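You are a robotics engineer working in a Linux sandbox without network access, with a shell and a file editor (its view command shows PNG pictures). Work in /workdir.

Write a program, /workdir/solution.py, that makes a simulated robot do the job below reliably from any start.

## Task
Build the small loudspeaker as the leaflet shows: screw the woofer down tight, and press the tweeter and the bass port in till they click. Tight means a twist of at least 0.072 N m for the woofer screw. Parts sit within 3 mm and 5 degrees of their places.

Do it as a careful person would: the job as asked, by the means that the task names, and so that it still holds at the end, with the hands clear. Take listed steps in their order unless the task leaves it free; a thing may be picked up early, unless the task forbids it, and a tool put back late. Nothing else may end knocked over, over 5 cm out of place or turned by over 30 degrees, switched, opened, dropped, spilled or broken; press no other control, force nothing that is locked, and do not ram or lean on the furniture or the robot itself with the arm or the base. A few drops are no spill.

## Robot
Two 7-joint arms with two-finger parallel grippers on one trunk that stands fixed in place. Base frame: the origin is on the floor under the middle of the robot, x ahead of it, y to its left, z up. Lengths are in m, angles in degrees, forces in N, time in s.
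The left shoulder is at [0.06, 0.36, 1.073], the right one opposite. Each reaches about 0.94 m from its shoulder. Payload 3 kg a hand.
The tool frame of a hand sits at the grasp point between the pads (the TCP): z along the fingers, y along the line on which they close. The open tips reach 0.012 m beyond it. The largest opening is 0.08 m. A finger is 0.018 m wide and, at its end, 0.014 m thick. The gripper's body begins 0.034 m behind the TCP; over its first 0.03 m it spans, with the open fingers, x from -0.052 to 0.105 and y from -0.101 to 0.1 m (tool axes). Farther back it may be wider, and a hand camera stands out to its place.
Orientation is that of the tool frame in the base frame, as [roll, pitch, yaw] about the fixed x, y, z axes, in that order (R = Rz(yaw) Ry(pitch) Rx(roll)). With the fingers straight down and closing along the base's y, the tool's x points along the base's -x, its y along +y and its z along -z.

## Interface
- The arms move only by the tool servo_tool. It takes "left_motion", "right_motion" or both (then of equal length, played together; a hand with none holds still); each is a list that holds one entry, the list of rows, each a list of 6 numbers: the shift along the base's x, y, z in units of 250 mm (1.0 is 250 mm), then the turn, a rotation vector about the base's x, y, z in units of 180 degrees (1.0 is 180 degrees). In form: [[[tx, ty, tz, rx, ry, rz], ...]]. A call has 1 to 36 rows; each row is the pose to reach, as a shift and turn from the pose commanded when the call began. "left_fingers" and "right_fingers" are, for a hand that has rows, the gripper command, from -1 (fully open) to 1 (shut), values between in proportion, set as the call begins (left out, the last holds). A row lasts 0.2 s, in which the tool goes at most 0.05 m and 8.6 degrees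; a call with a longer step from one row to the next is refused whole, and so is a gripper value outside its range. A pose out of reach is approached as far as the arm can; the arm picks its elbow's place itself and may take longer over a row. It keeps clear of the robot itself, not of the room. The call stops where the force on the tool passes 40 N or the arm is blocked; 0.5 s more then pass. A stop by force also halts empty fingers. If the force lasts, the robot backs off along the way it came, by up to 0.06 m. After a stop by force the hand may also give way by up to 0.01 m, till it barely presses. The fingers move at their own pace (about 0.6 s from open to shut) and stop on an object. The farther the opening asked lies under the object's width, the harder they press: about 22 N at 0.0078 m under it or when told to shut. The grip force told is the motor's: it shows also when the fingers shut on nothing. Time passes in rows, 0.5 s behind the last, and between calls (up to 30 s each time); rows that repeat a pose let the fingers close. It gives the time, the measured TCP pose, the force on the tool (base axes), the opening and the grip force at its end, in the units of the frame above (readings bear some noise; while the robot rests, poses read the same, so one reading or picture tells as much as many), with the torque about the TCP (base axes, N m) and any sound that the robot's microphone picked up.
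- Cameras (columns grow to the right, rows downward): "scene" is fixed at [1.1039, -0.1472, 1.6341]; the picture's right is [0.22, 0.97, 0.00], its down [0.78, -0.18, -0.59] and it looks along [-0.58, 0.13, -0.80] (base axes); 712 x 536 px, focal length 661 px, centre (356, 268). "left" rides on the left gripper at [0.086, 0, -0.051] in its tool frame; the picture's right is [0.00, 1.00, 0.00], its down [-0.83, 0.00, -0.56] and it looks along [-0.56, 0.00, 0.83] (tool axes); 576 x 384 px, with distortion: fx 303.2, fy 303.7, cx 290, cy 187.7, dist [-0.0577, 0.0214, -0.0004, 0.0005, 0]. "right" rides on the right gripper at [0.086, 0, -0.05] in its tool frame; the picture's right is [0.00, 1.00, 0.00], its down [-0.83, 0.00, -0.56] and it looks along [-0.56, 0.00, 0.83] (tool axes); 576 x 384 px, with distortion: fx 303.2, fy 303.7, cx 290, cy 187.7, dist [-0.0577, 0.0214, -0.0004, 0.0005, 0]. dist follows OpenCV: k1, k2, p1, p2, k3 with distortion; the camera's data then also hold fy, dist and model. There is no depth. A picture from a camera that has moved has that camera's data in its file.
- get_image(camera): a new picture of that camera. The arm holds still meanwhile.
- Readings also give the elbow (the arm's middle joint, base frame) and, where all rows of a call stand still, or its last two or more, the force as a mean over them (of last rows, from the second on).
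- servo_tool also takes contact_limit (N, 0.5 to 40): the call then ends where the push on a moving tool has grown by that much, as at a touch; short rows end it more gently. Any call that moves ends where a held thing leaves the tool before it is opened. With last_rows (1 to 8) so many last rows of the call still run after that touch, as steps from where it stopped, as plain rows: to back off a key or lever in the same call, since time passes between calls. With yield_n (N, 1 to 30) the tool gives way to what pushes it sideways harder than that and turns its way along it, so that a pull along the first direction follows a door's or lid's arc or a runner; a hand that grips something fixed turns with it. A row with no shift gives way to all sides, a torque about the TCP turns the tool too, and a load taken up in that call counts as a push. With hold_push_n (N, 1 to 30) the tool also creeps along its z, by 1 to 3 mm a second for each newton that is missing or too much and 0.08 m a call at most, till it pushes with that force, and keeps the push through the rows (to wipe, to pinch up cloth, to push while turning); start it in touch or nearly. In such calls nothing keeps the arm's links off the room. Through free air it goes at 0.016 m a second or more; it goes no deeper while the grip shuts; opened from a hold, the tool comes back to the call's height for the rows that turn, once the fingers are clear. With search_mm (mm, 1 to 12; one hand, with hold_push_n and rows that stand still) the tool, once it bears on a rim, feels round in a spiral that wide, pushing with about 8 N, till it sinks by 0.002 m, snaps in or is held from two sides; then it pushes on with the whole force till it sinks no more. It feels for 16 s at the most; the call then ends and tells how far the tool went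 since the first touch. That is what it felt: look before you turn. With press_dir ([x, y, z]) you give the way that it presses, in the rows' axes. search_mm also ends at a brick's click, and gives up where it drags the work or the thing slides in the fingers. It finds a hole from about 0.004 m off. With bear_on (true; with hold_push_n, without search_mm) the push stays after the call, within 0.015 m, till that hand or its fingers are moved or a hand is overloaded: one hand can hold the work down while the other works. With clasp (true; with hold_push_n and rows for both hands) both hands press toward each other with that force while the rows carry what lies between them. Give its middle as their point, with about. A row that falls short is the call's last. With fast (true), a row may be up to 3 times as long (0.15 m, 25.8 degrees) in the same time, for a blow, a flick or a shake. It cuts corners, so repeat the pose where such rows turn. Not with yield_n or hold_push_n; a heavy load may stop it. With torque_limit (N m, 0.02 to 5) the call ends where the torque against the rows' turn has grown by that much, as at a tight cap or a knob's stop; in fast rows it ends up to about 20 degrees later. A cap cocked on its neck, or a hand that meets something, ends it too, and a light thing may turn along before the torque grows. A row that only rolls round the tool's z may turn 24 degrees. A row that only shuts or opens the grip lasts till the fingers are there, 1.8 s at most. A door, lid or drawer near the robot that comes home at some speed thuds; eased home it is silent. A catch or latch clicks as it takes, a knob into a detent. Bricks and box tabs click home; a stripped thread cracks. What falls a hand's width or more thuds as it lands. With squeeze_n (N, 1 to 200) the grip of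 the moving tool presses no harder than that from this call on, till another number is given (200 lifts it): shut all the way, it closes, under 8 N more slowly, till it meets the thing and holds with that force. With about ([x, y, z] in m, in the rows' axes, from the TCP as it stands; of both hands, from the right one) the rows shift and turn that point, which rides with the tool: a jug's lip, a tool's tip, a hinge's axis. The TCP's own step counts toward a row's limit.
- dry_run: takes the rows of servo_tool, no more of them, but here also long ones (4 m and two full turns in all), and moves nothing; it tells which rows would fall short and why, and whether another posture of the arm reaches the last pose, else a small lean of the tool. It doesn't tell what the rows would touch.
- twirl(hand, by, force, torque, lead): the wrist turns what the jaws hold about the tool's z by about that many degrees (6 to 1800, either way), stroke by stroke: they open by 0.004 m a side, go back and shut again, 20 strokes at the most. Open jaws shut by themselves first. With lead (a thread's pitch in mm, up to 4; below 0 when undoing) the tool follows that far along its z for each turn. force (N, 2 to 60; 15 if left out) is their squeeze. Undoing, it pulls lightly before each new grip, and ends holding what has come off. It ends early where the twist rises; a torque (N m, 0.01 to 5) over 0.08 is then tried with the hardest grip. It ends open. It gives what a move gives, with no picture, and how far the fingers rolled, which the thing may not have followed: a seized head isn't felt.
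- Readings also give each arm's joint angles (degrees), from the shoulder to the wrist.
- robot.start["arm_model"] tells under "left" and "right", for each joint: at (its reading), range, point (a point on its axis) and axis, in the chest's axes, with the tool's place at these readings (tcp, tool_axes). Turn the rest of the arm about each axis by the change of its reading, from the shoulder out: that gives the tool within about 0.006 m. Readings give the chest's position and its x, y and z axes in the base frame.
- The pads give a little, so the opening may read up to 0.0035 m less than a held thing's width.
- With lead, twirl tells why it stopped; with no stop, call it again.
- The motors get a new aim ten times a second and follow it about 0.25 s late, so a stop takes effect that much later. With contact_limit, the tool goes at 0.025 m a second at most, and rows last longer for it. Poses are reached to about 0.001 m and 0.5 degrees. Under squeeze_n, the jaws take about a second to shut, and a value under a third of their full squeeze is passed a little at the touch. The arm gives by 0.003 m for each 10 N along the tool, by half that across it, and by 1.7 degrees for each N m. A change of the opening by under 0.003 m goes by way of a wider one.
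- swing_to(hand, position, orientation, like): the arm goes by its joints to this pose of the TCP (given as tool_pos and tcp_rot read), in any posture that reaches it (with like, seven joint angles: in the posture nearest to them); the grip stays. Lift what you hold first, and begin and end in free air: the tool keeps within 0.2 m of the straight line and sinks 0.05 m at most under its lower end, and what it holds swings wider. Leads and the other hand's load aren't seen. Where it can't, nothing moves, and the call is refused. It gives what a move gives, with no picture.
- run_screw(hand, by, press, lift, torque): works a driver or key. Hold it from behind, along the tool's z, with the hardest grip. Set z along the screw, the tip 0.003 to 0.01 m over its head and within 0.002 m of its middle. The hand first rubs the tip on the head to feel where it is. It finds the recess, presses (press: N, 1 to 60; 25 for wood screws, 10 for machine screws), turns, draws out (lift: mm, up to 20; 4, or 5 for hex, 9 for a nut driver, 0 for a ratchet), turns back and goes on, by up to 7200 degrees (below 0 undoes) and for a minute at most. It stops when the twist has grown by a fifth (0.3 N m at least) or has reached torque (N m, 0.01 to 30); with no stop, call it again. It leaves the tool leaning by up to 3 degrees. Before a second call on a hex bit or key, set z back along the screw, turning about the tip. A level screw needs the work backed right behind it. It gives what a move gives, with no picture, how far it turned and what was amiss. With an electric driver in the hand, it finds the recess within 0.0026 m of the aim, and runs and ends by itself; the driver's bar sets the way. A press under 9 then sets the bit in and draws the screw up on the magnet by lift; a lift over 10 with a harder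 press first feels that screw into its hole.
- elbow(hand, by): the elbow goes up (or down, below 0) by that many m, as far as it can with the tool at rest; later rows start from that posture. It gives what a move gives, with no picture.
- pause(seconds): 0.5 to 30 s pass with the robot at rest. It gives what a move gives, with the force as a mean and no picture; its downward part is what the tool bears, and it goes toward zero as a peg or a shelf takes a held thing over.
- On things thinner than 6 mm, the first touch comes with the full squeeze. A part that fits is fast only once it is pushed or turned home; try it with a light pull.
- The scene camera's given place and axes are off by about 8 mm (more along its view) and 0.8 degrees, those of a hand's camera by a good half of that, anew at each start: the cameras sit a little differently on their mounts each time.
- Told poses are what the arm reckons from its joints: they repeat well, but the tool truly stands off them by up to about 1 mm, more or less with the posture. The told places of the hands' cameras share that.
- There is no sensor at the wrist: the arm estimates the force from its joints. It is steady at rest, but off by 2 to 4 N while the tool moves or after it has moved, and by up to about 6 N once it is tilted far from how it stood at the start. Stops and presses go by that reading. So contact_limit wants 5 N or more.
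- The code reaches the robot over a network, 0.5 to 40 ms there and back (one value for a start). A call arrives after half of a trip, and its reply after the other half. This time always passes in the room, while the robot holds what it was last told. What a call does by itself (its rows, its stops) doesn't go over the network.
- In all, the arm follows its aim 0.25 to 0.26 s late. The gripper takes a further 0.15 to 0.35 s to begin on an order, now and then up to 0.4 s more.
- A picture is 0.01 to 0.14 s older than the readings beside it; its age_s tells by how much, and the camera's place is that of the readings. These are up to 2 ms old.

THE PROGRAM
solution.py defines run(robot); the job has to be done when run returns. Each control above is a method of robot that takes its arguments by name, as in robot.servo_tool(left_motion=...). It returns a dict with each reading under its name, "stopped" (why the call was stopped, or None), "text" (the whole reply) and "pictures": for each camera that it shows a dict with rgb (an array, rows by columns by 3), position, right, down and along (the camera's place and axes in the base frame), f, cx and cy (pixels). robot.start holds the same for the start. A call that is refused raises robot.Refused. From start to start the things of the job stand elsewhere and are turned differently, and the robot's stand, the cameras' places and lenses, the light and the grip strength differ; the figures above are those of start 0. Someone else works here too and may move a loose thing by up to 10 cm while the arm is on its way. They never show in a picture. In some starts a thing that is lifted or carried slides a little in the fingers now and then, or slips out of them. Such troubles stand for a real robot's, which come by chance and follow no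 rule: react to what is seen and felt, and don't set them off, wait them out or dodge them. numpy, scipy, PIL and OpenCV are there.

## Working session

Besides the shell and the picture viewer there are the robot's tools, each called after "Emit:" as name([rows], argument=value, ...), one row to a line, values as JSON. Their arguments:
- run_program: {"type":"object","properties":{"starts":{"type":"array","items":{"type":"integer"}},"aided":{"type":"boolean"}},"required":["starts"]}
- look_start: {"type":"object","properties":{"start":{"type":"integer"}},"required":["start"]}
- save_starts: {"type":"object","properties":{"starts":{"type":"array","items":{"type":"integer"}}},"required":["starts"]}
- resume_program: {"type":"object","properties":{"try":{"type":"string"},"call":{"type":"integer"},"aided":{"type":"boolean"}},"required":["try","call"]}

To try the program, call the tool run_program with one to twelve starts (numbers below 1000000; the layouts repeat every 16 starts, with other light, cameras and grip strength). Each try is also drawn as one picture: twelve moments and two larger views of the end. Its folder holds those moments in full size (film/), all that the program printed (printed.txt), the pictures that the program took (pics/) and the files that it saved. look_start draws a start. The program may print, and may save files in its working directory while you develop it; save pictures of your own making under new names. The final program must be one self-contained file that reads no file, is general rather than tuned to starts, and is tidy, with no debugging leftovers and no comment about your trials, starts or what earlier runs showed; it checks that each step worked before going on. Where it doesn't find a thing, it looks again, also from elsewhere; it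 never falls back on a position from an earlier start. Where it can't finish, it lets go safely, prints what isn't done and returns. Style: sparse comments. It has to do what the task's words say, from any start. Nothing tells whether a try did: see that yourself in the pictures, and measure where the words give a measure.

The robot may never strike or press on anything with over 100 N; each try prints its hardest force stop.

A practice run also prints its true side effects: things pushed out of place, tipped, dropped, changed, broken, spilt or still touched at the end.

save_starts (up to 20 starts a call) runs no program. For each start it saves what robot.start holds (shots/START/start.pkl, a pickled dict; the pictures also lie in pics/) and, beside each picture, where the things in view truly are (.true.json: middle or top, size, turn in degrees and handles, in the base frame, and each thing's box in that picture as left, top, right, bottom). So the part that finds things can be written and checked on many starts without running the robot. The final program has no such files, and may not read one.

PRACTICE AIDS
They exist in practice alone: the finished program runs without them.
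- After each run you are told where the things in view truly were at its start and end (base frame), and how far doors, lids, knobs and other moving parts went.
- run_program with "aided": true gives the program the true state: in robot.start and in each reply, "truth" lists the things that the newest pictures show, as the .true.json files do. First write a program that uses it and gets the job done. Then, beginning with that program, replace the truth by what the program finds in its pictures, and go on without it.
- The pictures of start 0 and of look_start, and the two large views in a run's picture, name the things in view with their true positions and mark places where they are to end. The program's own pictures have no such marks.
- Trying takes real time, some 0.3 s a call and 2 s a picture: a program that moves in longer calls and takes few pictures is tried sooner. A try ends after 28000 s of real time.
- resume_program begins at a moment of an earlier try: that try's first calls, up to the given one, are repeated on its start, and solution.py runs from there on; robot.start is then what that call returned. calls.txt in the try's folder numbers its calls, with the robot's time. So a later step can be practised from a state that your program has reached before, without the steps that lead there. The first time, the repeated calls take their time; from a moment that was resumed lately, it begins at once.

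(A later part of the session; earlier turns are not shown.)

```bash
cd /workdir; cat dev/feas.py dev/feas2.py; cat tab.py; python tab.py
```

```text
import sys,json,pickle,time; sys.path.insert(0,'/workdir/dev')
import numpy as np
from base import *
def truth(s):
    seen={}
    for c in ['scene','left','right']:
        for t in json.load(open(f'/workdir/shots/{s}/pics/000_{c}.true.json'))['things']:
            seen[(t['name'],tuple(t['centre']))]=t
    return list(seen.values())
def box_sdf(c,size,yaw):
    c=np.array(c,np.float32); h=np.array(size,np.float32)/2; R=Rz(yaw).astype(np.float32)
    def f(P):
        q=np.abs((P-c)@R)-h
        return np.linalg.norm(np.maximum(q,0),axis=-1)+np.minimum(q.max(-1),0)
    return f
def cyl_sdf(c,r,z0,z1):
    def f(P):
        a=np.hypot(P[...,0]-c[0],P[...,1]-c[1])-r; b=np.abs(P[...,2]-(z0+z1)/2)-(z1-z0)/2
        return np.hypot(np.maximum(a,0),np.maximum(b,0))+np.minimum(np.maximum(a,b),0)
    return f
def leaf_sdf(c,yaw):
    R=Rz(yaw).astype(np.float32); c=np.array([c[0],c[1],0.73],np.float32)
    def f(P):
        q=(P-c)@R
        a=np.abs(q[...,0])-0.212; b=np.maximum(-(q[...,1]+0.0965)*0.866+q[...,2]*0.5,q[...,2]-0.267); b=np.maximum(b,q[...,1]-0.1)
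        return np.hypot(np.maximum(a,0),np.maximum(b,0))+np.minimum(np.maximum(a,b),0)
    return f
SH={5:.1,6:.1,7:.05,10:.1,13:.1}
def world(s):
    W={}; sh=SH.get(s,0); n=0
    for t in truth(s):
        nm=t['name']; c=t['centre']
        if nm=='loudspeaker cabinet': W['cab']=box_sdf(c,t['size'],t['yaw']); W['wf']=box_sdf([c[0],c[1],0.836],[.074,.074,.014],t['yaw'])
        if nm=='loudspeaker leaflet': W['leaf']=leaf_sdf(c,t['yaw'])
        if nm=='electric cross screwdriver':
            W['drv']=box_sdf([c[0],c[1],0.878],[.042,.046,.156],t['yaw']); W['blk']=box_sdf([c[0],c[1],0.765],[.105,.07,.07],t['yaw'])
        if nm=='tweeter': W['tw']=cyl_sdf(c,.021,.73,.755)
        if nm=='bass port': W['port']=cyl_sdf(c,.018,.73,.795)
        if nm=='woofer screw': W[f's{n}']=cyl_sdf(c,.0045,.73,.75); W[f's{n}'].c=c; n+=1
    W['sblk']=box_sdf([.715,-.027+sh,.742],[.144,.036,.024],0)
    W['hsd']=box_sdf([.69,-.1+sh,.745],[.11,.034,.031],0)
    W['rack']=box_sdf([.93,-.012+sh,.739],[.116,.22,.018],0)
    W['v0']=cyl_sdf([.899,-.092+sh],.015,.73,.831); W['v1']=cyl_sdf([.899,-.012+sh],.023,.73,.868); W['v2']=cyl_sdf([.899,.068+sh],.023,.73,.868)
    W['table']=box_sdf([1.0,.18+sh,.70],[1.35,.68,.06],0)
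    W['wall']=box_sdf([1.0,1.02+sh,1],[3,1,3],0)
    return W
def shell(lo,hi,d):
    ax=[np.linspace(a,b,max(2,int(np.ceil((b-a)/d))+1)) for a,b in zip(lo,hi)]
    G=np.stack(np.meshgrid(*ax,indexing='ij'),-1).reshape(-1,3)
    return G[(np.isclose(G,lo)|np.isclose(G,hi)).any(1)]
def gripper(w):
    P=[]
    for s in (1,-1):
        P.append(shell([-.009,w/2,-.006],[.009,w/2+.014,.012],.006)*[1,s,1])
        P.append(shell([-.0105,w/2+.012,-.034],[.0105,w/2+.026,-.018],.008)*[1,s,1])
        P.append(shell([-.01,w/2+.008,-.018],[.01,w/2+.02,-.008],.008)*[1,s,1])
    P.append(shell([-.02,-.101,-.05],[.02,.101,-.035],.009))
    P.append(shell([-.025,-.103,-.115],[.025,.103,-.06],.014))
    P.append(shell([-.052,-.017,-.088],[-.028,.017,-.045],.009))
    C=shell([-.014,-.015,-.026],[.014,.015,.001],.009)
    P.append(np.array([.086,0,-.053])+C@np.array([[.83,0,.56],[0,1,0],[-.56,0,.83]]))
    P.append(np.linspace([.03,0,-.085],[.08,0,-.066],8))
    P=np.vstack(P); r=np.zeros(len(P))
    S=np.array([[0,0,-.14,.05],[0,.045,-.13,.025],[0,.07,-.13,.025],[0,0,-.18,.052],[0,0,-.22,.055]])
    return np.vstack([P,S[:,:3]]).astype(np.float32),np.r_[r,S[:,3]].astype(np.float32)
class Arm:
    def __init__(s,m):
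        s.q0=np.radians(m['at']); s.lim=np.radians(m['range']); off=np.array([0,0,1.073])
        s.p=np.array(m['point'])+off; s.a=np.array(m['axis']); s.a/=np.linalg.norm(s.a,axis=1)[:,None]; s.tcp=np.array(m['tcp'])+off; s.R=np.array(m['tool_axes']).T
    def fk(s,q):
        n=len(q); R=np.tile(np.eye(3),(n,1,1)); t=np.zeros((n,3)); P=[];A=[]
        for j in range(7):
            p=R@s.p[j]+t; a=R@s.a[j]; P.append(p); A.append(a)
            R=R@Rot.from_rotvec((q[:,j]-s.q0[j])[:,None]*s.a[j]).as_matrix(); t=p-R@s.p[j]
        return R@s.tcp+t,R@s.R,np.stack(P,1),np.stack(A,1)
    def ik(s,p,R,q):
        q=q.copy()
        for it in range(40):
            p0,R0,P,A=s.fk(q)
            e=np.c_[p-p0,0.3*Rot.from_matrix(R@R0.transpose(0,2,1)).as_rotvec()]
            J=np.concatenate([np.cross(A,p0[:,None]-P),0.3*A],2)
            d=(J@np.linalg.solve(J.transpose(0,2,1)@J+4e-4*np.eye(6),e[...,None]))[...,0]
            d*=np.minimum(1,0.25/np.abs(d).max(1).clip(1e-9))[:,None]
            lo=s.lim[:,0]+0.06; lo[3]=np.radians(36)
            q=np.clip(q+d,lo,s.lim[:,1]-0.06)
        return q,np.linalg.norm(e,axis=1),P,A
if __name__=='__main__':
  G,gr=gripper(0.02); print(len(G))
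  for s in map(int,sys.argv[1:]):
    st=pickle.load(open(f'/workdir/shots/{s}/start.pkl','rb')); W=world(s)
    for k in [k for k in W if k[0]=='s' and k[1].isdigit()]:
        c=np.array(W[k].c); c[2]=0.748; out=[]
        for h in ('right','left'):
            arm=Arm(st['arm_model'][h]); sg=1 if h=='right' else -1
            C=[(sg*y,p,r) for y in range(-90,271,10) for p in range(-45,46,5) for r in (0,)]
            R=np.array([tool(*x) for x in C]); p=c-R[:,:,2]*0.008
            q=np.tile(arm.q0,(len(C),1)); q[:,6]-=sg*np.radians([x[0] for x in C])-0.4
            q,e,P,A=arm.ik(p,R,q); ok=e<1e-3
            C=[x for x,o in zip(C,ok) if o]; R=R[ok].astype(np.float32); p=p[ok].astype(np.float32); P=P[ok]; A=A[ok]
            if not C: out.append(h[0]+' none'); continue
            X=G@R.transpose(0,2,1)+p[:,None]
            Wc=P[:,5]; ex=np.stack([Wc,Wc+.07*A[:,5],Wc-.07*A[:,5],Wc-.0+0.25*(P[:,3]-Wc),Wc+0.5*(P[:,3]-Wc)],1)
            X=np.concatenate([X,ex.astype(np.float32)],1); r=np.r_[gr,.06,.055,.055,.07,.065]
            names=[n for n in W if n!=k]; D=np.array([(W[n](X)-r).min(1) for n in names])
            D[names.index('table')]+=0.004
            for skip in ((),('drv',),('drv','blk')):
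                m=[i for i,n in enumerate(names) if n not in skip]; d=D[m].min(0); sc=np.minimum(d,0.012)-np.abs([x[1] for x in C])*1e-5; i=sc.argmax()
                out.append(f"{h[0]}{len(skip)} {d[i]*1000:3.0f} {C[i][:2]} {names[m[D[m][:,i].argmin()]]}")
                if d[i]>0.007: break
        print(s,c[:2],' | '.join(out),flush=True)
import sys; sys.path.insert(0,'/workdir/dev')
from feas import *
import itertools
G,gr=gripper(0.018)
rolls=[int(x) for x in sys.argv[1].split(',')]
for s in map(int,sys.argv[2:]):
    st=pickle.load(open(f'/workdir/shots/{s}/start.pkl','rb')); W=world(s)
    for k in [k for k in W if k[0]=='s' and k[1].isdigit()]:
        c=np.array(W[k].c); c[2]=0.748; res={}
        names=[n for n in W if n!=k and not(n[0]=='s' and n[1].isdigit())]
        for h in ('right','left'):
            arm=Arm(st['arm_model'][h]); sg=1 if h=='right' else -1
            C=[(sg*y,p,r) for y in range(-80,261,10) for p in range(-35,51,5) for r in rolls]
            R=np.array([tool(*x) for x in C]); p=c-R[:,:,2]*0.008
            q=np.tile(arm.q0,(len(C),1)); q[:,6]-=sg*np.radians([x[0] for x in C])-0.4
            q,e,P,A=arm.ik(p,R,q); ok=e<1e-3
            C=[x for x,o in zip(C,ok) if o]; R=R[ok].astype(np.float32); p=p[ok].astype(np.float32); P=P[ok]; A=A[ok]
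            if not C: continue
            X=G@R.transpose(0,2,1)+p[:,None]
            Wc=P[:,5]; a=A[:,5]; f=P[:,3]-Wc; f5=A[:,4]*np.sign((A[:,4]*f).sum(1))[:,None]
            ex=np.stack([Wc,Wc+.05*a,Wc+.085*a,Wc+.09*a+.07*f5,Wc+.07*a+.14*f5,Wc+.02*a+.21*f5,Wc+.28*f5],1)
            X=np.concatenate([X,ex.astype(np.float32)],1); r=np.r_[gr,.055,.055,.05,.045,.045,.065,.065]
            D=np.array([(W[n](X)-r).min(1) for n in names]); D[names.index('table')]+=0.004
            res[h]=(C,D)
        out=[]; good=[]
        mov=['port','tw','sblk','drv','blk','hsd','cab']
        for n in range(0,4):
          for skip in itertools.combinations(mov,n):
            if 'blk' in skip and 'drv' not in skip: continue
            if any(set(g)<=set(skip) for g in good): continue
            sk=skip+(('wf',) if 'cab' in skip else ())
            best=[]
            for h,(C,D) in res.items():
                m=[i for i,x in enumerate(names) if x not in sk]; d=D[m].min(0); sc=np.minimum(d,0.008)-np.abs([x[1] for x in C])*1e-5-np.abs([x[2] for x in C])*1e-4; i=sc.argmax()
                best.append((d[i],h[0],C[i]))
            if max(best)[0]>=0.0045: good.append(skip); out.append('+'.join(skip)+':'+' '.join(f"{h}{d*1000:.0f}{cc}".replace(' ','') for d,h,cc in best if d>=0.0045))
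            elif n==0: out.append(f'[{max(best)[0]*1000:.0f}]')
        if () not in good: print(s,c[:2],' | '.join(out),flush=True)
import json,glob,pickle,sys
for s in range(16):
    seen={}
    for c in ['scene','left','right']:
        d=json.load(open(f'shots/{s}/pics/000_{c}.true.json'))
        for t in d['things']:
            k=(t['name'],tuple(t.get('centre',[])))
            seen.setdefault(k,[t,[]])[1].append(c[0] if 'box' in t else '('+c[0]+')')
    d=pickle.load(open(f'shots/{s}/start.pkl','rb'))
    print('==',s,d['pictures']['scene']['position'],d['pictures']['scene']['f'],d['left_tool_pos'],d['right_tool_pos'],d['chest position'])
    for k,(t,c) in sorted(seen.items()):
        if 'shaft' in k[0]: continue
        print('  ',k[0][:28].ljust(28),t.get('centre'),t.get('size',''),t.get('yaw',t.get('axis')),t.get('tilt',t.get('now')),''.join(c))
== 0 [ 1.1039 -0.1472  1.6341] 660.8 [0.5213, 0.2466, 1.0661] [0.4839, -0.1765, 1.0852] [-0.0001, 0.0001, 1.0731]
   bass port                    [0.421, 0.076, 0.762] [0.036, 0.036, 0.065] 168.0 0 slr
   cross screwdriver            [0.756, -0.103, 0.745] [0.204, 0.034, 0.031] 2.0 0 slr
   electric cross screwdriver   [0.764, 0.071, 0.889] [0.042, 0.042, 0.134] 26.0 0 slr
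   loudspeaker cabinet          [0.555, -0.012, 0.78] [0.11, 0.2, 0.1] 0.0 0 slr
   loudspeaker leaflet          [0.674, 0.306, 0.863] [0.42, 0.193, 0.265] 15.0 0 slr
   tweeter                      [0.394, 0.14, 0.742] [0.042, 0.042, 0.025] 108.0 0 s(l)r
   way bar (green end pushed in [0.767, 0.066, 0.838]  [0.44, -0.9, -0.01] 0.005 slr
   woofer                       [0.404, -0.02, 0.753] [0.074, 0.074, 0.046] 114.0 0 slr
   woofer screw                 [0.482, -0.067, 0.74] [0.009, 0.009, 0.02] -170.0 0 (s)lr
   woofer screw                 [0.489, 0.136, 0.74] [0.009, 0.009, 0.02] -74.0 0 slr
   woofer screw                 [0.566, -0.139, 0.74] [0.009, 0.009, 0.02] 154.0 0 s(l)r
   woofer screw                 [0.629, 0.003, 0.74] [0.009, 0.009, 0.02] 1.0 0 s(l)(r)
   woofer screw block           [0.715, -0.027, 0.742] [0.144, 0.036, 0.024] 0.0 0 slr
   yellow screwdriver block     [0.764, 0.071, 0.765] [0.105, 0.07, 0.07] 26.0 0 slr
== 1 [ 1.2134 -0.3406  1.3932] 686.5 [0.5396, 0.2541, 1.0438] [0.638, -0.2787, 1.1022] [-0.0001, 0.0002, 1.0731]
   bass port                    [0.384, -0.053, 0.762] [0.036, 0.036, 0.065] -177.0 0 s(l)(r)
   cross screwdriver            [0.74, -0.1, 0.745] [0.204, 0.034, 0.031] 0.0 0 slr
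   driver valve                 [0.899, -0.092, 0.786] [0.03, 0.03, 0.09] -115.0 0 slr
   electric cross screwdriver   [0.722, 0.127, 0.889] [0.042, 0.042, 0.134] -9.0 0 sl(r)
   loudspeaker cabinet          [0.555, -0.012, 0.78] [0.11, 0.2, 0.1] 0.0 0 slr
   loudspeaker leaflet          [0.633, 0.342, 0.863] [0.42, 0.193, 0.265] 4.0 0 sl(r)
   tweeter                      [0.52, 0.165, 0.742] [0.042, 0.042, 0.025] -166.0 0 sl(r)
   way bar (green end pushed in [0.721, 0.123, 0.838]  [-0.16, -0.99, -0.01] 0.005 sl(r)
   woofer                       [0.42, 0.03, 0.753] [0.074, 0.074, 0.046] -175.0 0 sl(r)
   woofer screw                 [0.341, -0.01, 0.74] [0.009, 0.009, 0.02] -177.0 0 s(l)(r)
   woofer screw                 [0.631, 0.127, 0.74] [0.009, 0.009, 0.02] -6.0 0 sl(r)
   woofer screw                 [0.719, -0.137, 0.74] [0.009, 0.009, 0.02] -67.0 0 slr
   woofer screw                 [0.843, -0.062, 0.74] [0.009, 0.009, 0.02] 62.0 0 slr
   woofer screw block           [0.715, -0.027, 0.742] [0.144, 0.036, 0.024] 0.0 0 slr
   yellow screwdriver block     [0.722, 0.128, 0.765] [0.105, 0.07, 0.07] -9.0 0 slr
== 2 [ 1.1301 -0.2385  1.5314] 659.9 [0.521, 0.2577, 1.0587] [0.5384, -0.1952, 1.0231] [-0.0001, -0.0, 1.0728]
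   bass port                    [0.458, -0.108, 0.762] [0.036, 0.036, 0.065] -94.0 0 s(l)r
   cross screwdriver            [0.733, -0.095, 0.745] [0.204, 0.034, 0.031] -6.0 0 slr
   driver valve                 [0.899, -0.092, 0.786] [0.03, 0.03, 0.09] -115.0 0 slr
   electric cross screwdriver   [0.659, 0.146, 0.889] [0.042, 0.042, 0.134] -7.0 0 sl(r)
   loudspeaker cabinet          [0.555, -0.012, 0.78] [0.11, 0.2, 0.1] 0.0 0 slr
   loudspeaker leaflet          [0.567, 0.363, 0.863] [0.42, 0.193, 0.265] 4.0 0 sl(r)
   tweeter                      [0.415, 0.197, 0.742] [0.042, 0.042, 0.025] -67.0 0 s(l)(r)
   way bar (green end pushed in [0.658, 0.141, 0.838]  [-0.12, -0.99, -0.01] 0.005 sl(r)
   woofer                       [0.407, 0.024, 0.753] [0.074, 0.074, 0.046] -15.0 0 sl(r)
   woofer screw                 [0.513, 0.121, 0.74] [0.009, 0.009, 0.02] -165.0 0 (s)l(r)
   woofer screw                 [0.602, -0.134, 0.74] [0.009, 0.009, 0.02] -101.0 0 s(l)r
   woofer screw                 [0.64, 0.066, 0.74] [0.009, 0.009, 0.02] 26.0 0 sl(r)
   woofer screw                 [0.809, -0.039, 0.74] [0.009, 0.009, 0.02] 111.0 0 slr
   woofer screw block           [0.715, -0.027, 0.742] [0.144, 0.036, 0.024] 0.0 0 slr
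   yellow screwdriver block     [0.659, 0.147, 0.765] [0.105, 0.07, 0.07] -7.0 0 slr
== 3 [ 1.0268 -0.2543  1.5802] 671.3 [0.501, 0.2502, 1.0822] [0.588, -0.3047, 1.0841] [0.0002, 0.0, 1.0731]
   bass port                    [0.389, -0.006, 0.762] [0.036, 0.036, 0.065] 173.0 0 s(l)(r)
   cross screwdriver            [0.74, -0.1, 0.745] [0.204, 0.034, 0.031] -11.0 0 slr
   electric cross screwdriver   [0.717, 0.112, 0.889] [0.042, 0.042, 0.134] -17.0 0 sl(r)
   loudspeaker cabinet          [0.527, -0.002, 0.78] [0.11, 0.2, 0.1] 3.0 0 slr
   loudspeaker leaflet          [0.576, 0.328, 0.863] [0.42, 0.193, 0.265] 2.0 0 sl(r)
   tweeter                      [0.411, 0.141, 0.742] [0.042, 0.042, 0.025] 161.0 0 sl(r)
   way bar (green end pushed in [0.715, 0.108, 0.838]  [-0.29, -0.96, -0.01] 0.005 sl(r)
   woofer                       [0.538, 0.168, 0.753] [0.074, 0.074, 0.046] -91.0 0 sl(r)
   woofer screw                 [0.365, -0.05, 0.74] [0.009, 0.009, 0.02] 75.0 0 s(l)(r)
   woofer screw                 [0.607, -0.142, 0.74] [0.009, 0.009, 0.02] 38.0 0 s(l)r
   woofer screw                 [0.61, 0.133, 0.74] [0.009, 0.009, 0.02] -167.0 0 sl(r)
   woofer screw                 [0.628, 0.029, 0.74] [0.009, 0.009, 0.02] 100.0 0 slr
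   yellow screwdriver block     [0.717, 0.113, 0.765] [0.105, 0.07, 0.07] -17.0 0 slr
== 4 [ 1.0743 -0.3111  1.5809] 656.9 [0.6591, 0.2233, 1.0372] [0.4569, -0.2635, 1.0149] [-0.0001, -0.0003, 1.0729]
   bass port                    [0.396, 0.127, 0.762] [0.036, 0.036, 0.065] -122.0 0 s(l)(r)
< truncated lines 225-238 >
...74, 0.765] [0.105, 0.07, 0.07] 23.0 0 slr
== 5 [ 1.0327 -0.1848  1.4845] 692.2 [0.479, 0.3086, 1.078] [0.6728, -0.1217, 1.0933] [-0.0001, 0.0002, 1.073]
   bass port                    [0.418, 0.106, 0.762] [0.036, 0.036, 0.065] -75.0 0 sl(r)
   cross screwdriver            [0.737, -0.004, 0.745] [0.204, 0.034, 0.031] 6.0 0 slr
   driver valve                 [0.899, 0.008, 0.786] [0.03, 0.03, 0.09] -115.0 0 (s)(l)r
   electric cross screwdriver   [0.689, 0.186, 0.889] [0.042, 0.042, 0.134] -16.0 0 slr
   loudspeaker cabinet          [0.555, 0.095, 0.78] [0.11, 0.2, 0.1] 1.0 0 slr
   loudspeaker leaflet          [0.577, 0.401, 0.863] [0.42, 0.193, 0.265] 5.0 0 slr
   tweeter                      [0.439, 0.205, 0.742] [0.042, 0.042, 0.025] -2.0 0 sl(r)
   way bar (green end pushed in [0.688, 0.182, 0.838]  [-0.28, -0.96, -0.01] 0.005 slr
   woofer                       [0.4, 0.014, 0.753] [0.074, 0.074, 0.046] 36.0 0 sl(r)
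   woofer screw                 [0.469, 0.103, 0.74] [0.009, 0.009, 0.02] -138.0 0 (s)l(r)
   woofer screw                 [0.552, 0.251, 0.74] [0.009, 0.009, 0.02] -162.0 0 sl(r)
   woofer screw                 [0.664, 0.109, 0.74] [0.009, 0.009, 0.02] 28.0 0 s(l)r
   woofer screw                 [0.789, 0.166, 0.74] [0.009, 0.009, 0.02] 147.0 0 s(l)r
   woofer screw block           [0.715, 0.073, 0.742] [0.144, 0.036, 0.024] 0.0 0 slr
   yellow screwdriver block     [0.69, 0.187, 0.765] [0.105, 0.07, 0.07] -16.0 0 slr
== 6 [ 1.0537 -0.0773  1.5201] 681.8 [0.4798, 0.3455, 1.0268] [0.4838, -0.0379, 1.0339] [0.0001, -0.0, 1.0729]
   bass port                    [0.434, -0.014, 0.762] [0.036, 0.036, 0.065] -56.0 0 s(l)r
   cross screwdriver            [0.746, 0.01, 0.745] [0.204, 0.034, 0.031] 1.0 0 slr
   electric cross screwdriver   [0.726, 0.229, 0.889] [0.042, 0.042, 0.134] 0.0 0 slr
   loudspeaker cabinet          [0.55, 0.071, 0.78] [0.11, 0.2, 0.1] 6.0 0 slr
   loudspeaker leaflet          [0.607, 0.432, 0.863] [0.42, 0.193, 0.265] -1.0 0 slr
   tweeter                      [0.419, 0.271, 0.742] [0.042, 0.042, 0.025] -79.0 0 slr
   way bar (green end pushed in [0.726, 0.224, 0.838]  [0.0, -1.0, -0.01] 0.005 slr
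   woofer                       [0.406, 0.094, 0.753] [0.074, 0.074, 0.046] -78.0 0 slr
   woofer screw                 [0.548, 0.261, 0.74] [0.009, 0.009, 0.02] 129.0 0 slr
   woofer screw                 [0.597, -0.057, 0.74] [0.009, 0.009, 0.02] 131.0 0 s(l)r
   woofer screw                 [0.683, -0.043, 0.74] [0.009, 0.009, 0.02] 73.0 0 slr
   woofer screw                 [0.814, 0.095, 0.74] [0.009, 0.009, 0.02] 36.0 0 slr
   woofer screw block           [0.715, 0.073, 0.742] [0.144, 0.036, 0.024] 0.0 0 slr
   yellow screwdriver block     [0.726, 0.23, 0.765] [0.105, 0.07, 0.07] 0.0 0 slr
== 7 [ 1.0589 -0.1563  1.5393] 596.6 [0.5219, 0.3749, 1.102] [0.6247, -0.2108, 1.0606] [-0.0, 0.0001, 1.073]
   bass port                    [0.472, 0.228, 0.762] [0.036, 0.036, 0.065] -21.0 0 sl(r)
   cross screwdriver            [0.731, -0.058, 0.745] [0.204, 0.034, 0.031] -7.0 0 slr
   driver valve                 [0.899, -0.042, 0.786] [0.03, 0.03, 0.09] -115.0 0 slr
   electric cross screwdriver   [0.72, 0.196, 0.889] [0.042, 0.042, 0.134] 6.0 0 sl(r)
   loudspeaker cabinet          [0.555, 0.038, 0.78] [0.11, 0.2, 0.1] 0.0 0 slr
   loudspeaker leaflet          [0.632, 0.391, 0.863] [0.42, 0.193, 0.265] -4.0 0 sl(r)
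   tweeter                      [0.43, 0.143, 0.742] [0.042, 0.042, 0.025] 0.0 0 sl(r)
   way bar (green end pushed in [0.721, 0.191, 0.838]  [0.11, -0.99, -0.01] 0.005 sl(r)
   woofer                       [0.426, 0.023, 0.753] [0.074, 0.074, 0.046] -69.0 0 sl(r)
   woofer screw                 [0.485, -0.104, 0.74] [0.009, 0.009, 0.02] 89.0 0 s(l)(r)
   woofer screw                 [0.594, 0.17, 0.74] [0.009, 0.009, 0.02] -57.0 0 sl(r)
   woofer screw                 [0.597, -0.085, 0.74] [0.009, 0.009, 0.02] -87.0 0 s(l)r
   woofer screw                 [0.84, 0.074, 0.74] [0.009, 0.009, 0.02] -51.0 0 s(l)r
   woofer screw block           [0.715, 0.023, 0.742] [0.144, 0.036, 0.024] 0.0 0 slr
   yellow screwdriver block     [0.72, 0.197, 0.765] [0.105, 0.07, 0.07] 6.0 0 slr
== 8 [ 1.2641 -0.1817  1.4788] 606.0 [0.5839, 0.232, 1.0462] [0.5531, -0.2092, 1.0768] [0.0, 0.0002, 1.073]
   bass port                    [0.454, -0.113, 0.762] [0.036, 0.036, 0.065] 7.0 0 s(l)r
   cross screwdriver            [0.74, -0.099, 0.745] [0.204, 0.034, 0.031] -1.0 0 slr
   electric cross screwdriver   [0.723, 0.137, 0.889] [0.042, 0.042, 0.134] 8.0 0 slr
   loudspeaker cabinet          [0.559, -0.022, 0.78] [0.11, 0.2, 0.1] -3.0 0 slr
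   loudspeaker leaflet          [0.64, 0.356, 0.863] [0.42, 0.193, 0.265] 14.0 0 slr
   power valve                  [0.899, 0.068, 0.804] [0.046, 0.046, 0.127] -75.0 0 slr
   tweeter                      [0.467, 0.127, 0.742] [0.042, 0.042, 0.025] 103.0 0 s(l)r
   way bar (green end pushed in [0.723, 0.133, 0.838]  [0.14, -0.99, -0.01] 0.005 slr
   woofer                       [0.426, 0.009, 0.753] [0.074, 0.074, 0.046] -14.0 0 s(l)r
   woofer screw                 [0.514, 0.113, 0.74] [0.009, 0.009, 0.02] -147.0 0 (s)lr
   woofer screw                 [0.642, 0.065, 0.74] [0.009, 0.009, 0.02] 39.0 0 sl(r)
   woofer screw                 [0.651, -0.151, 0.74] [0.009, 0.009, 0.02] 115.0 0 s(l)r
   woofer screw                 [0.76, 0.016, 0.74] [0.009, 0.009, 0.02] -2.0 0 slr
   woofer screw block           [0.715, -0.027, 0.742] [0.144, 0.036, 0.024] 0.0 0 slr
   yellow screwdriver block     [0.722, 0.138, 0.765] [0.105, 0.07, 0.07] 8.0 0 slr
== 9 [ 0.386  -0.1406  1.6387] 642.6 [0.4833, 0.3243, 1.0089] [0.6549, -0.1872, 1.0263] [-0.0, 0.0, 1.0729]
   bass port                    [0.412, -0.126, 0.762] [0.036, 0.036, 0.065] 63.0 0 s(l)(r)
   cross screwdriver            [0.752, -0.105, 0.745] [0.204, 0.034, 0.031] 1.0 0 (s)lr
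   driver valve                 [0.899, -0.092, 0.786] [0.03, 0.03, 0.09] -115.0 0 s(l)r
   electric cross screwdriver   [0.707, 0.09, 0.889] [0.042, 0.042, 0.134] 13.0 0 slr
   loudspeaker cabinet          [0.562, -0.002, 0.78] [0.11, 0.2, 0.1] 3.0 0 slr
   loudspeaker leaflet          [0.578, 0.358, 0.863] [0.42, 0.193, 0.265] 6.0 0 sl(r)
   power valve                  [0.899, -0.012, 0.804] [0.046, 0.046, 0.127] -130.0 0 s(l)r
   tweeter                      [0.534, 0.17, 0.742] [0.042, 0.042, 0.025] -98.0 0 sl(r)
   way bar (green end pushed in [0.708, 0.086, 0.838]  [0.23, -0.97, -0.01] 0.005 slr
   woofer                       [0.404, 0.03, 0.753] [0.074, 0.074, 0.046] -102.0 0 sl(r)
   woofer screw                 [0.482, 0.031, 0.74] [0.009, 0.009, 0.02] 15.0 0 sl(r)
   woofer screw                 [0.545, 0.124, 0.74] [0.009, 0.009, 0.02] -96.0 0 sl(r)
   woofer screw                 [0.659, 0.009, 0.74] [0.009, 0.009, 0.02] 57.0 0 s(l)r
   woofer screw                 [0.839, 0.025, 0.74] [0.009, 0.009, 0.02] -143.0 0 s(l)r
   woofer screw block           [0.715, -0.027, 0.742] [0.144, 0.036, 0.024] 0.0 0 slr
== 10 [ 0.73   -0.2154  1.6793] 736.3 [0.4723, 0.3892, 1.0346] [0.4051, -0.0656, 1.0657] [0.0, 0.0001, 1.073]
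   bass port                    [0.398, 0.032, 0.762] [0.036, 0.036, 0.065] 40.0 0 s(l)r
   electric cross screwdriver   [0.709, 0.197, 0.889] [0.042, 0.042, 0.134] 8.0 0 slr
   loudspeaker cabinet          [0.545, 0.071, 0.78] [0.11, 0.2, 0.1] 4.0 0 slr
   loudspeaker leaflet          [0.668, 0.433, 0.863] [0.42, 0.193, 0.265] 3.0 0 slr
   tweeter                      [0.533, 0.26, 0.742] [0.042, 0.042, 0.025] -153.0 0 slr
   way bar (green end pushed in [0.71, 0.193, 0.838]  [0.15, -0.99, -0.01] 0.005 slr
   woofer                       [0.412, 0.164, 0.753] [0.074, 0.074, 0.046] 135.0 0 slr
   woofer screw                 [0.445, 0.031, 0.74] [0.009, 0.009, 0.02] 0.0 0 s(l)r
   woofer screw                 [0.629, 0.052, 0.74] [0.009, 0.009, 0.02] 24.0 0 s(l)(r)
   woofer screw                 [0.63, 0.207, 0.74] [0.009, 0.009, 0.02] 63.0 0 sl(r)
   woofer screw                 [0.711, 0.105, 0.74] [0.009, 0.009, 0.02] -45.0 0 slr
   yellow screwdriver block     [0.709, 0.198, 0.765] [0.105, 0.07, 0.07] 8.0 0 slr
== 11 [ 1.0264 -0.3747  1.542 ] 736.3 [0.5664, 0.2577, 1.0564] [0.5873, -0.2754, 1.0945] [-0.0, -0.0001, 1.073]
   bass port                    [0.409, -0.11, 0.762] [0.036, 0.036, 0.065] -67.0 0 s(l)(r)
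   cross screwdriver            [0.74, -0.1, 0.745] [0.204, 0.034, 0.031] 0.0 0 slr
   electric cross screwdriver   [0.68, 0.117, 0.889] [0.042, 0.042, 0.134] 28.0 0 sl(r)
   loudspeaker cabinet          [0.545, 0.003, 0.78] [0.11, 0.2, 0.1] -1.0 0 slr
   loudspeaker leaflet          [0.596, 0.328, 0.863] [0.42, 0.193, 0.265] -10.0 0 slr
   tweeter                      [0.377, 0.154, 0.742] [0.042, 0.042, 0.025] 170.0 0 s(l)(r)
   way bar (green end pushed in [0.682, 0.113, 0.838]  [0.47, -0.88, -0.01] 0.005 sl(r)
   woofer                       [0.407, -0.032, 0.753] [0.074, 0.074, 0.046] 0.0 0 s(l)(r)
   woofer screw                 [0.498, -0.153, 0.74] [0.009, 0.009, 0.02] 56.0 0 s(l)(r)
   woofer screw                 [0.657, -0.141, 0.74] [0.009, 0.009, 0.02] -173.0 0 slr
   woofer screw                 [0.706, -0.063, 0.74] [0.009, 0.009, 0.02] 81.0 0 slr
   woofer screw                 [0.799, 0.06, 0.74] [0.009, 0.009, 0.02] 51.0 0 s(l)r
   woofer screw block           [0.715, -0.027, 0.742] [0.144, 0.036, 0.024] 0.0 0 slr
   yellow screwdriver block     [0.68, 0.118, 0.765] [0.105, 0.07, 0.07] 28.0 0 slr
== 12 [-2.0000e-04 -1.3430e-01  1.5157e+00] 637.8 [0.5376, 0.2126, 1.0562] [0.4838, -0.2517, 1.0975] [-0.0001, 0.0001, 1.0731]
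   bass port                    [0.493, 0.128, 0.762] [0.036, 0.036, 0.065] 168.0 0 slr
   electric cross screwdriver   [0.725, 0.089, 0.889] [0.042, 0.042, 0.134] -13.0 0 slr
   loudspeaker cabinet          [0.555, -0.012, 0.78] [0.11, 0.2, 0.1] 0.0 0 slr
   loudspeaker leaflet          [0.591, 0.319, 0.863] [0.42, 0.193, 0.265] -7.0 0 slr
   tweeter                      [0.387, 0.088, 0.742] [0.042, 0.042, 0.025] 83.0 0 s(l)r
   way bar (green end pushed in [0.724, 0.085, 0.838]  [-0.22, -0.97, -0.01] 0.005 slr
   woofer                       [0.426, -0.016, 0.753] [0.074, 0.074, 0.046] 24.0 0 slr
   woofer screw                 [0.478, -0.149, 0.74] [0.009, 0.009, 0.02] -128.0 0 s(l)r
   woofer screw                 [0.559, 0.108, 0.74] [0.009, 0.009, 0.02] 54.0 0 (s)l(r)
   woofer screw                 [0.642, 0.115, 0.74] [0.009, 0.009, 0.02] -150.0 0 (s)l(r)
   woofer screw                 [0.8, -0.043, 0.74] [0.009, 0.009, 0.02] 134.0 0 (s)lr
   woofer screw block           [0.715, -0.027, 0.742] [0.144, 0.036, 0.024] 0.0 0 slr
   yellow screwdriver block     [0.726, 0.09, 0.765] [0.105, 0.07, 0.07] -13.0 0 slr
== 13 [-0.0839 -0.1543  1.3433] 715.2 [0.4805, 0.2942, 1.0449] [0.5503, -0.1387, 1.0387] [0.0001, 0.0001, 1.073]
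   bass port                    [0.433, 0.113, 0.762] [0.036, 0.036, 0.065] 84.0 0 sl(r)
   cross screwdriver            [0.755, -0.001, 0.745] [0.204, 0.034, 0.031] 14.0 0 slr
   electric cross screwdriver   [0.732, 0.188, 0.889] [0.042, 0.042, 0.134] -21.0 0 slr
   loudspeaker cabinet          [0.554, 0.062, 0.78] [0.11, 0.2, 0.1] 5.0 0 slr
   loudspeaker leaflet          [0.57, 0.45, 0.863] [0.42, 0.193, 0.265] -4.0 0 sl(r)
   tweeter                      [0.54, 0.252, 0.742] [0.042, 0.042, 0.025] -108.0 0 sl(r)
   way bar (green end pushed in [0.731, 0.184, 0.838]  [-0.35, -0.93, -0.01] 0.005 slr
   woofer                       [0.423, 0.268, 0.753] [0.074, 0.074, 0.046] -90.0 0 sl(r)
   woofer screw                 [0.349, 0.063, 0.74] [0.009, 0.009, 0.02] 15.0 0 s(l)(r)
   woofer screw                 [0.453, 0.177, 0.74] [0.009, 0.009, 0.02] 145.0 0 sl(r)
   woofer screw                 [0.643, 0.216, 0.74] [0.009, 0.009, 0.02] -87.0 0 sl(r)
   woofer screw                 [0.789, 0.109, 0.74] [0.009, 0.009, 0.02] -176.0 0 slr
   woofer screw block           [0.715, 0.073, 0.742] [0.144, 0.036, 0.024] 0.0 0 slr
   yellow screwdriver block     [0.733, 0.189, 0.765] [0.105, 0.07, 0.07] -21.0 0 slr
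== 14 [ 0.2066 -0.5075  1.3203] 687.9 [0.5655, 0.2833, 1.0151] [0.5189, -0.2119, 1.076] [0.0, -0.0001, 1.0731]
   bass port                    [0.582, 0.125, 0.762] [0.036, 0.036, 0.065] -133.0 0 slr
   cross screwdriver            [0.753, -0.081, 0.745] [0.204, 0.034, 0.031] 2.0 0 slr
   electric cross screwdriver   [0.72, 0.115, 0.889] [0.042, 0.042, 0.134] -4.0 0 slr
   loudspeaker cabinet          [0.556, -0.029, 0.78] [0.11, 0.2, 0.1] 4.0 0 slr
   loudspeaker leaflet          [0.592, 0.331, 0.863] [0.42, 0.193, 0.265] 6.0 0 slr
   power valve                  [0.899, 0.068, 0.804] [0.046, 0.046, 0.127] -75.0 0 sl(r)
   tweeter                      [0.425, 0.127, 0.742] [0.042, 0.042, 0.025] 35.0 0 s(l)r
   way bar (green end pushed in [0.72, 0.111, 0.838]  [-0.07, -1.0, -0.01] 0.005 slr
   woofer                       [0.43, -0.102, 0.753] [0.074, 0.074, 0.046] -7.0 0 s(l)r
   woofer screw                 [0.458, 0.038, 0.74] [0.009, 0.009, 0.02] 48.0 0 s(l)r
   woofer screw                 [0.478, 0.179, 0.74] [0.009, 0.009, 0.02] 78.0 0 s(l)(r)
   woofer screw                 [0.653, -0.137, 0.74] [0.009, 0.009, 0.02] 107.0 0 s(l)r
   woofer screw                 [0.823, 0.057, 0.74] [0.009, 0.009, 0.02] 76.0 0 s(l)r
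   woofer screw block           [0.715, -0.027, 0.742] [0.144, 0.036, 0.024] 0.0 0 slr
   yellow screwdriver block     [0.72, 0.116, 0.765] [0.105, 0.07, 0.07] -4.0 0 slr
== 15 [ 1.1234 -0.2589  1.4325] 727.9 [0.5592, 0.3849, 1.0264] [0.6208, -0.1947, 1.0059] [0.0001, -0.0001, 1.073]
   bass port                    [0.409, -0.091, 0.762] [0.036, 0.036, 0.065] 62.0 0 s(l)(r)
   cross screwdriver            [0.729, -0.118, 0.745] [0.204, 0.034, 0.031] 2.0 0 s(l)r
   driver valve                 [0.899, -0.092, 0.786] [0.03, 0.03, 0.09] -115.0 0 (s)(l)r
   electric cross screwdriver   [0.732, 0.117, 0.889] [0.042, 0.042, 0.134] -6.0 0 slr
   loudspeaker cabinet          [0.551, 0.005, 0.78] [0.11, 0.2, 0.1] 0.0 0 slr
   loudspeaker leaflet          [0.612, 0.35, 0.863] [0.42, 0.193, 0.265] -1.0 0 sl(r)
   power valve                  [0.899, -0.012, 0.804] [0.046, 0.046, 0.127] -130.0 0 slr
   tweeter                      [0.496, 0.198, 0.742] [0.042, 0.042, 0.025] -89.0 0 sl(r)
   way bar (green end pushed in [0.732, 0.112, 0.838]  [-0.11, -0.99, -0.01] 0.005 slr
   woofer                       [0.411, 0.013, 0.753] [0.074, 0.074, 0.046] 33.0 0 s(l)(r)
   woofer screw                 [0.54, 0.161, 0.74] [0.009, 0.009, 0.02] -84.0 0 sl(r)
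   woofer screw                 [0.6, 0.146, 0.74] [0.009, 0.009, 0.02] -3.0 0 sl(r)
   woofer screw                 [0.742, 0.017, 0.74] [0.009, 0.009, 0.02] -9.0 0 slr
   woofer screw                 [0.825, 0.045, 0.74] [0.009, 0.009, 0.02] -161.0 0 s(l)r
   woofer screw block           [0.715, -0.027, 0.742] [0.144, 0.036, 0.024] 0.0 0 slr
```

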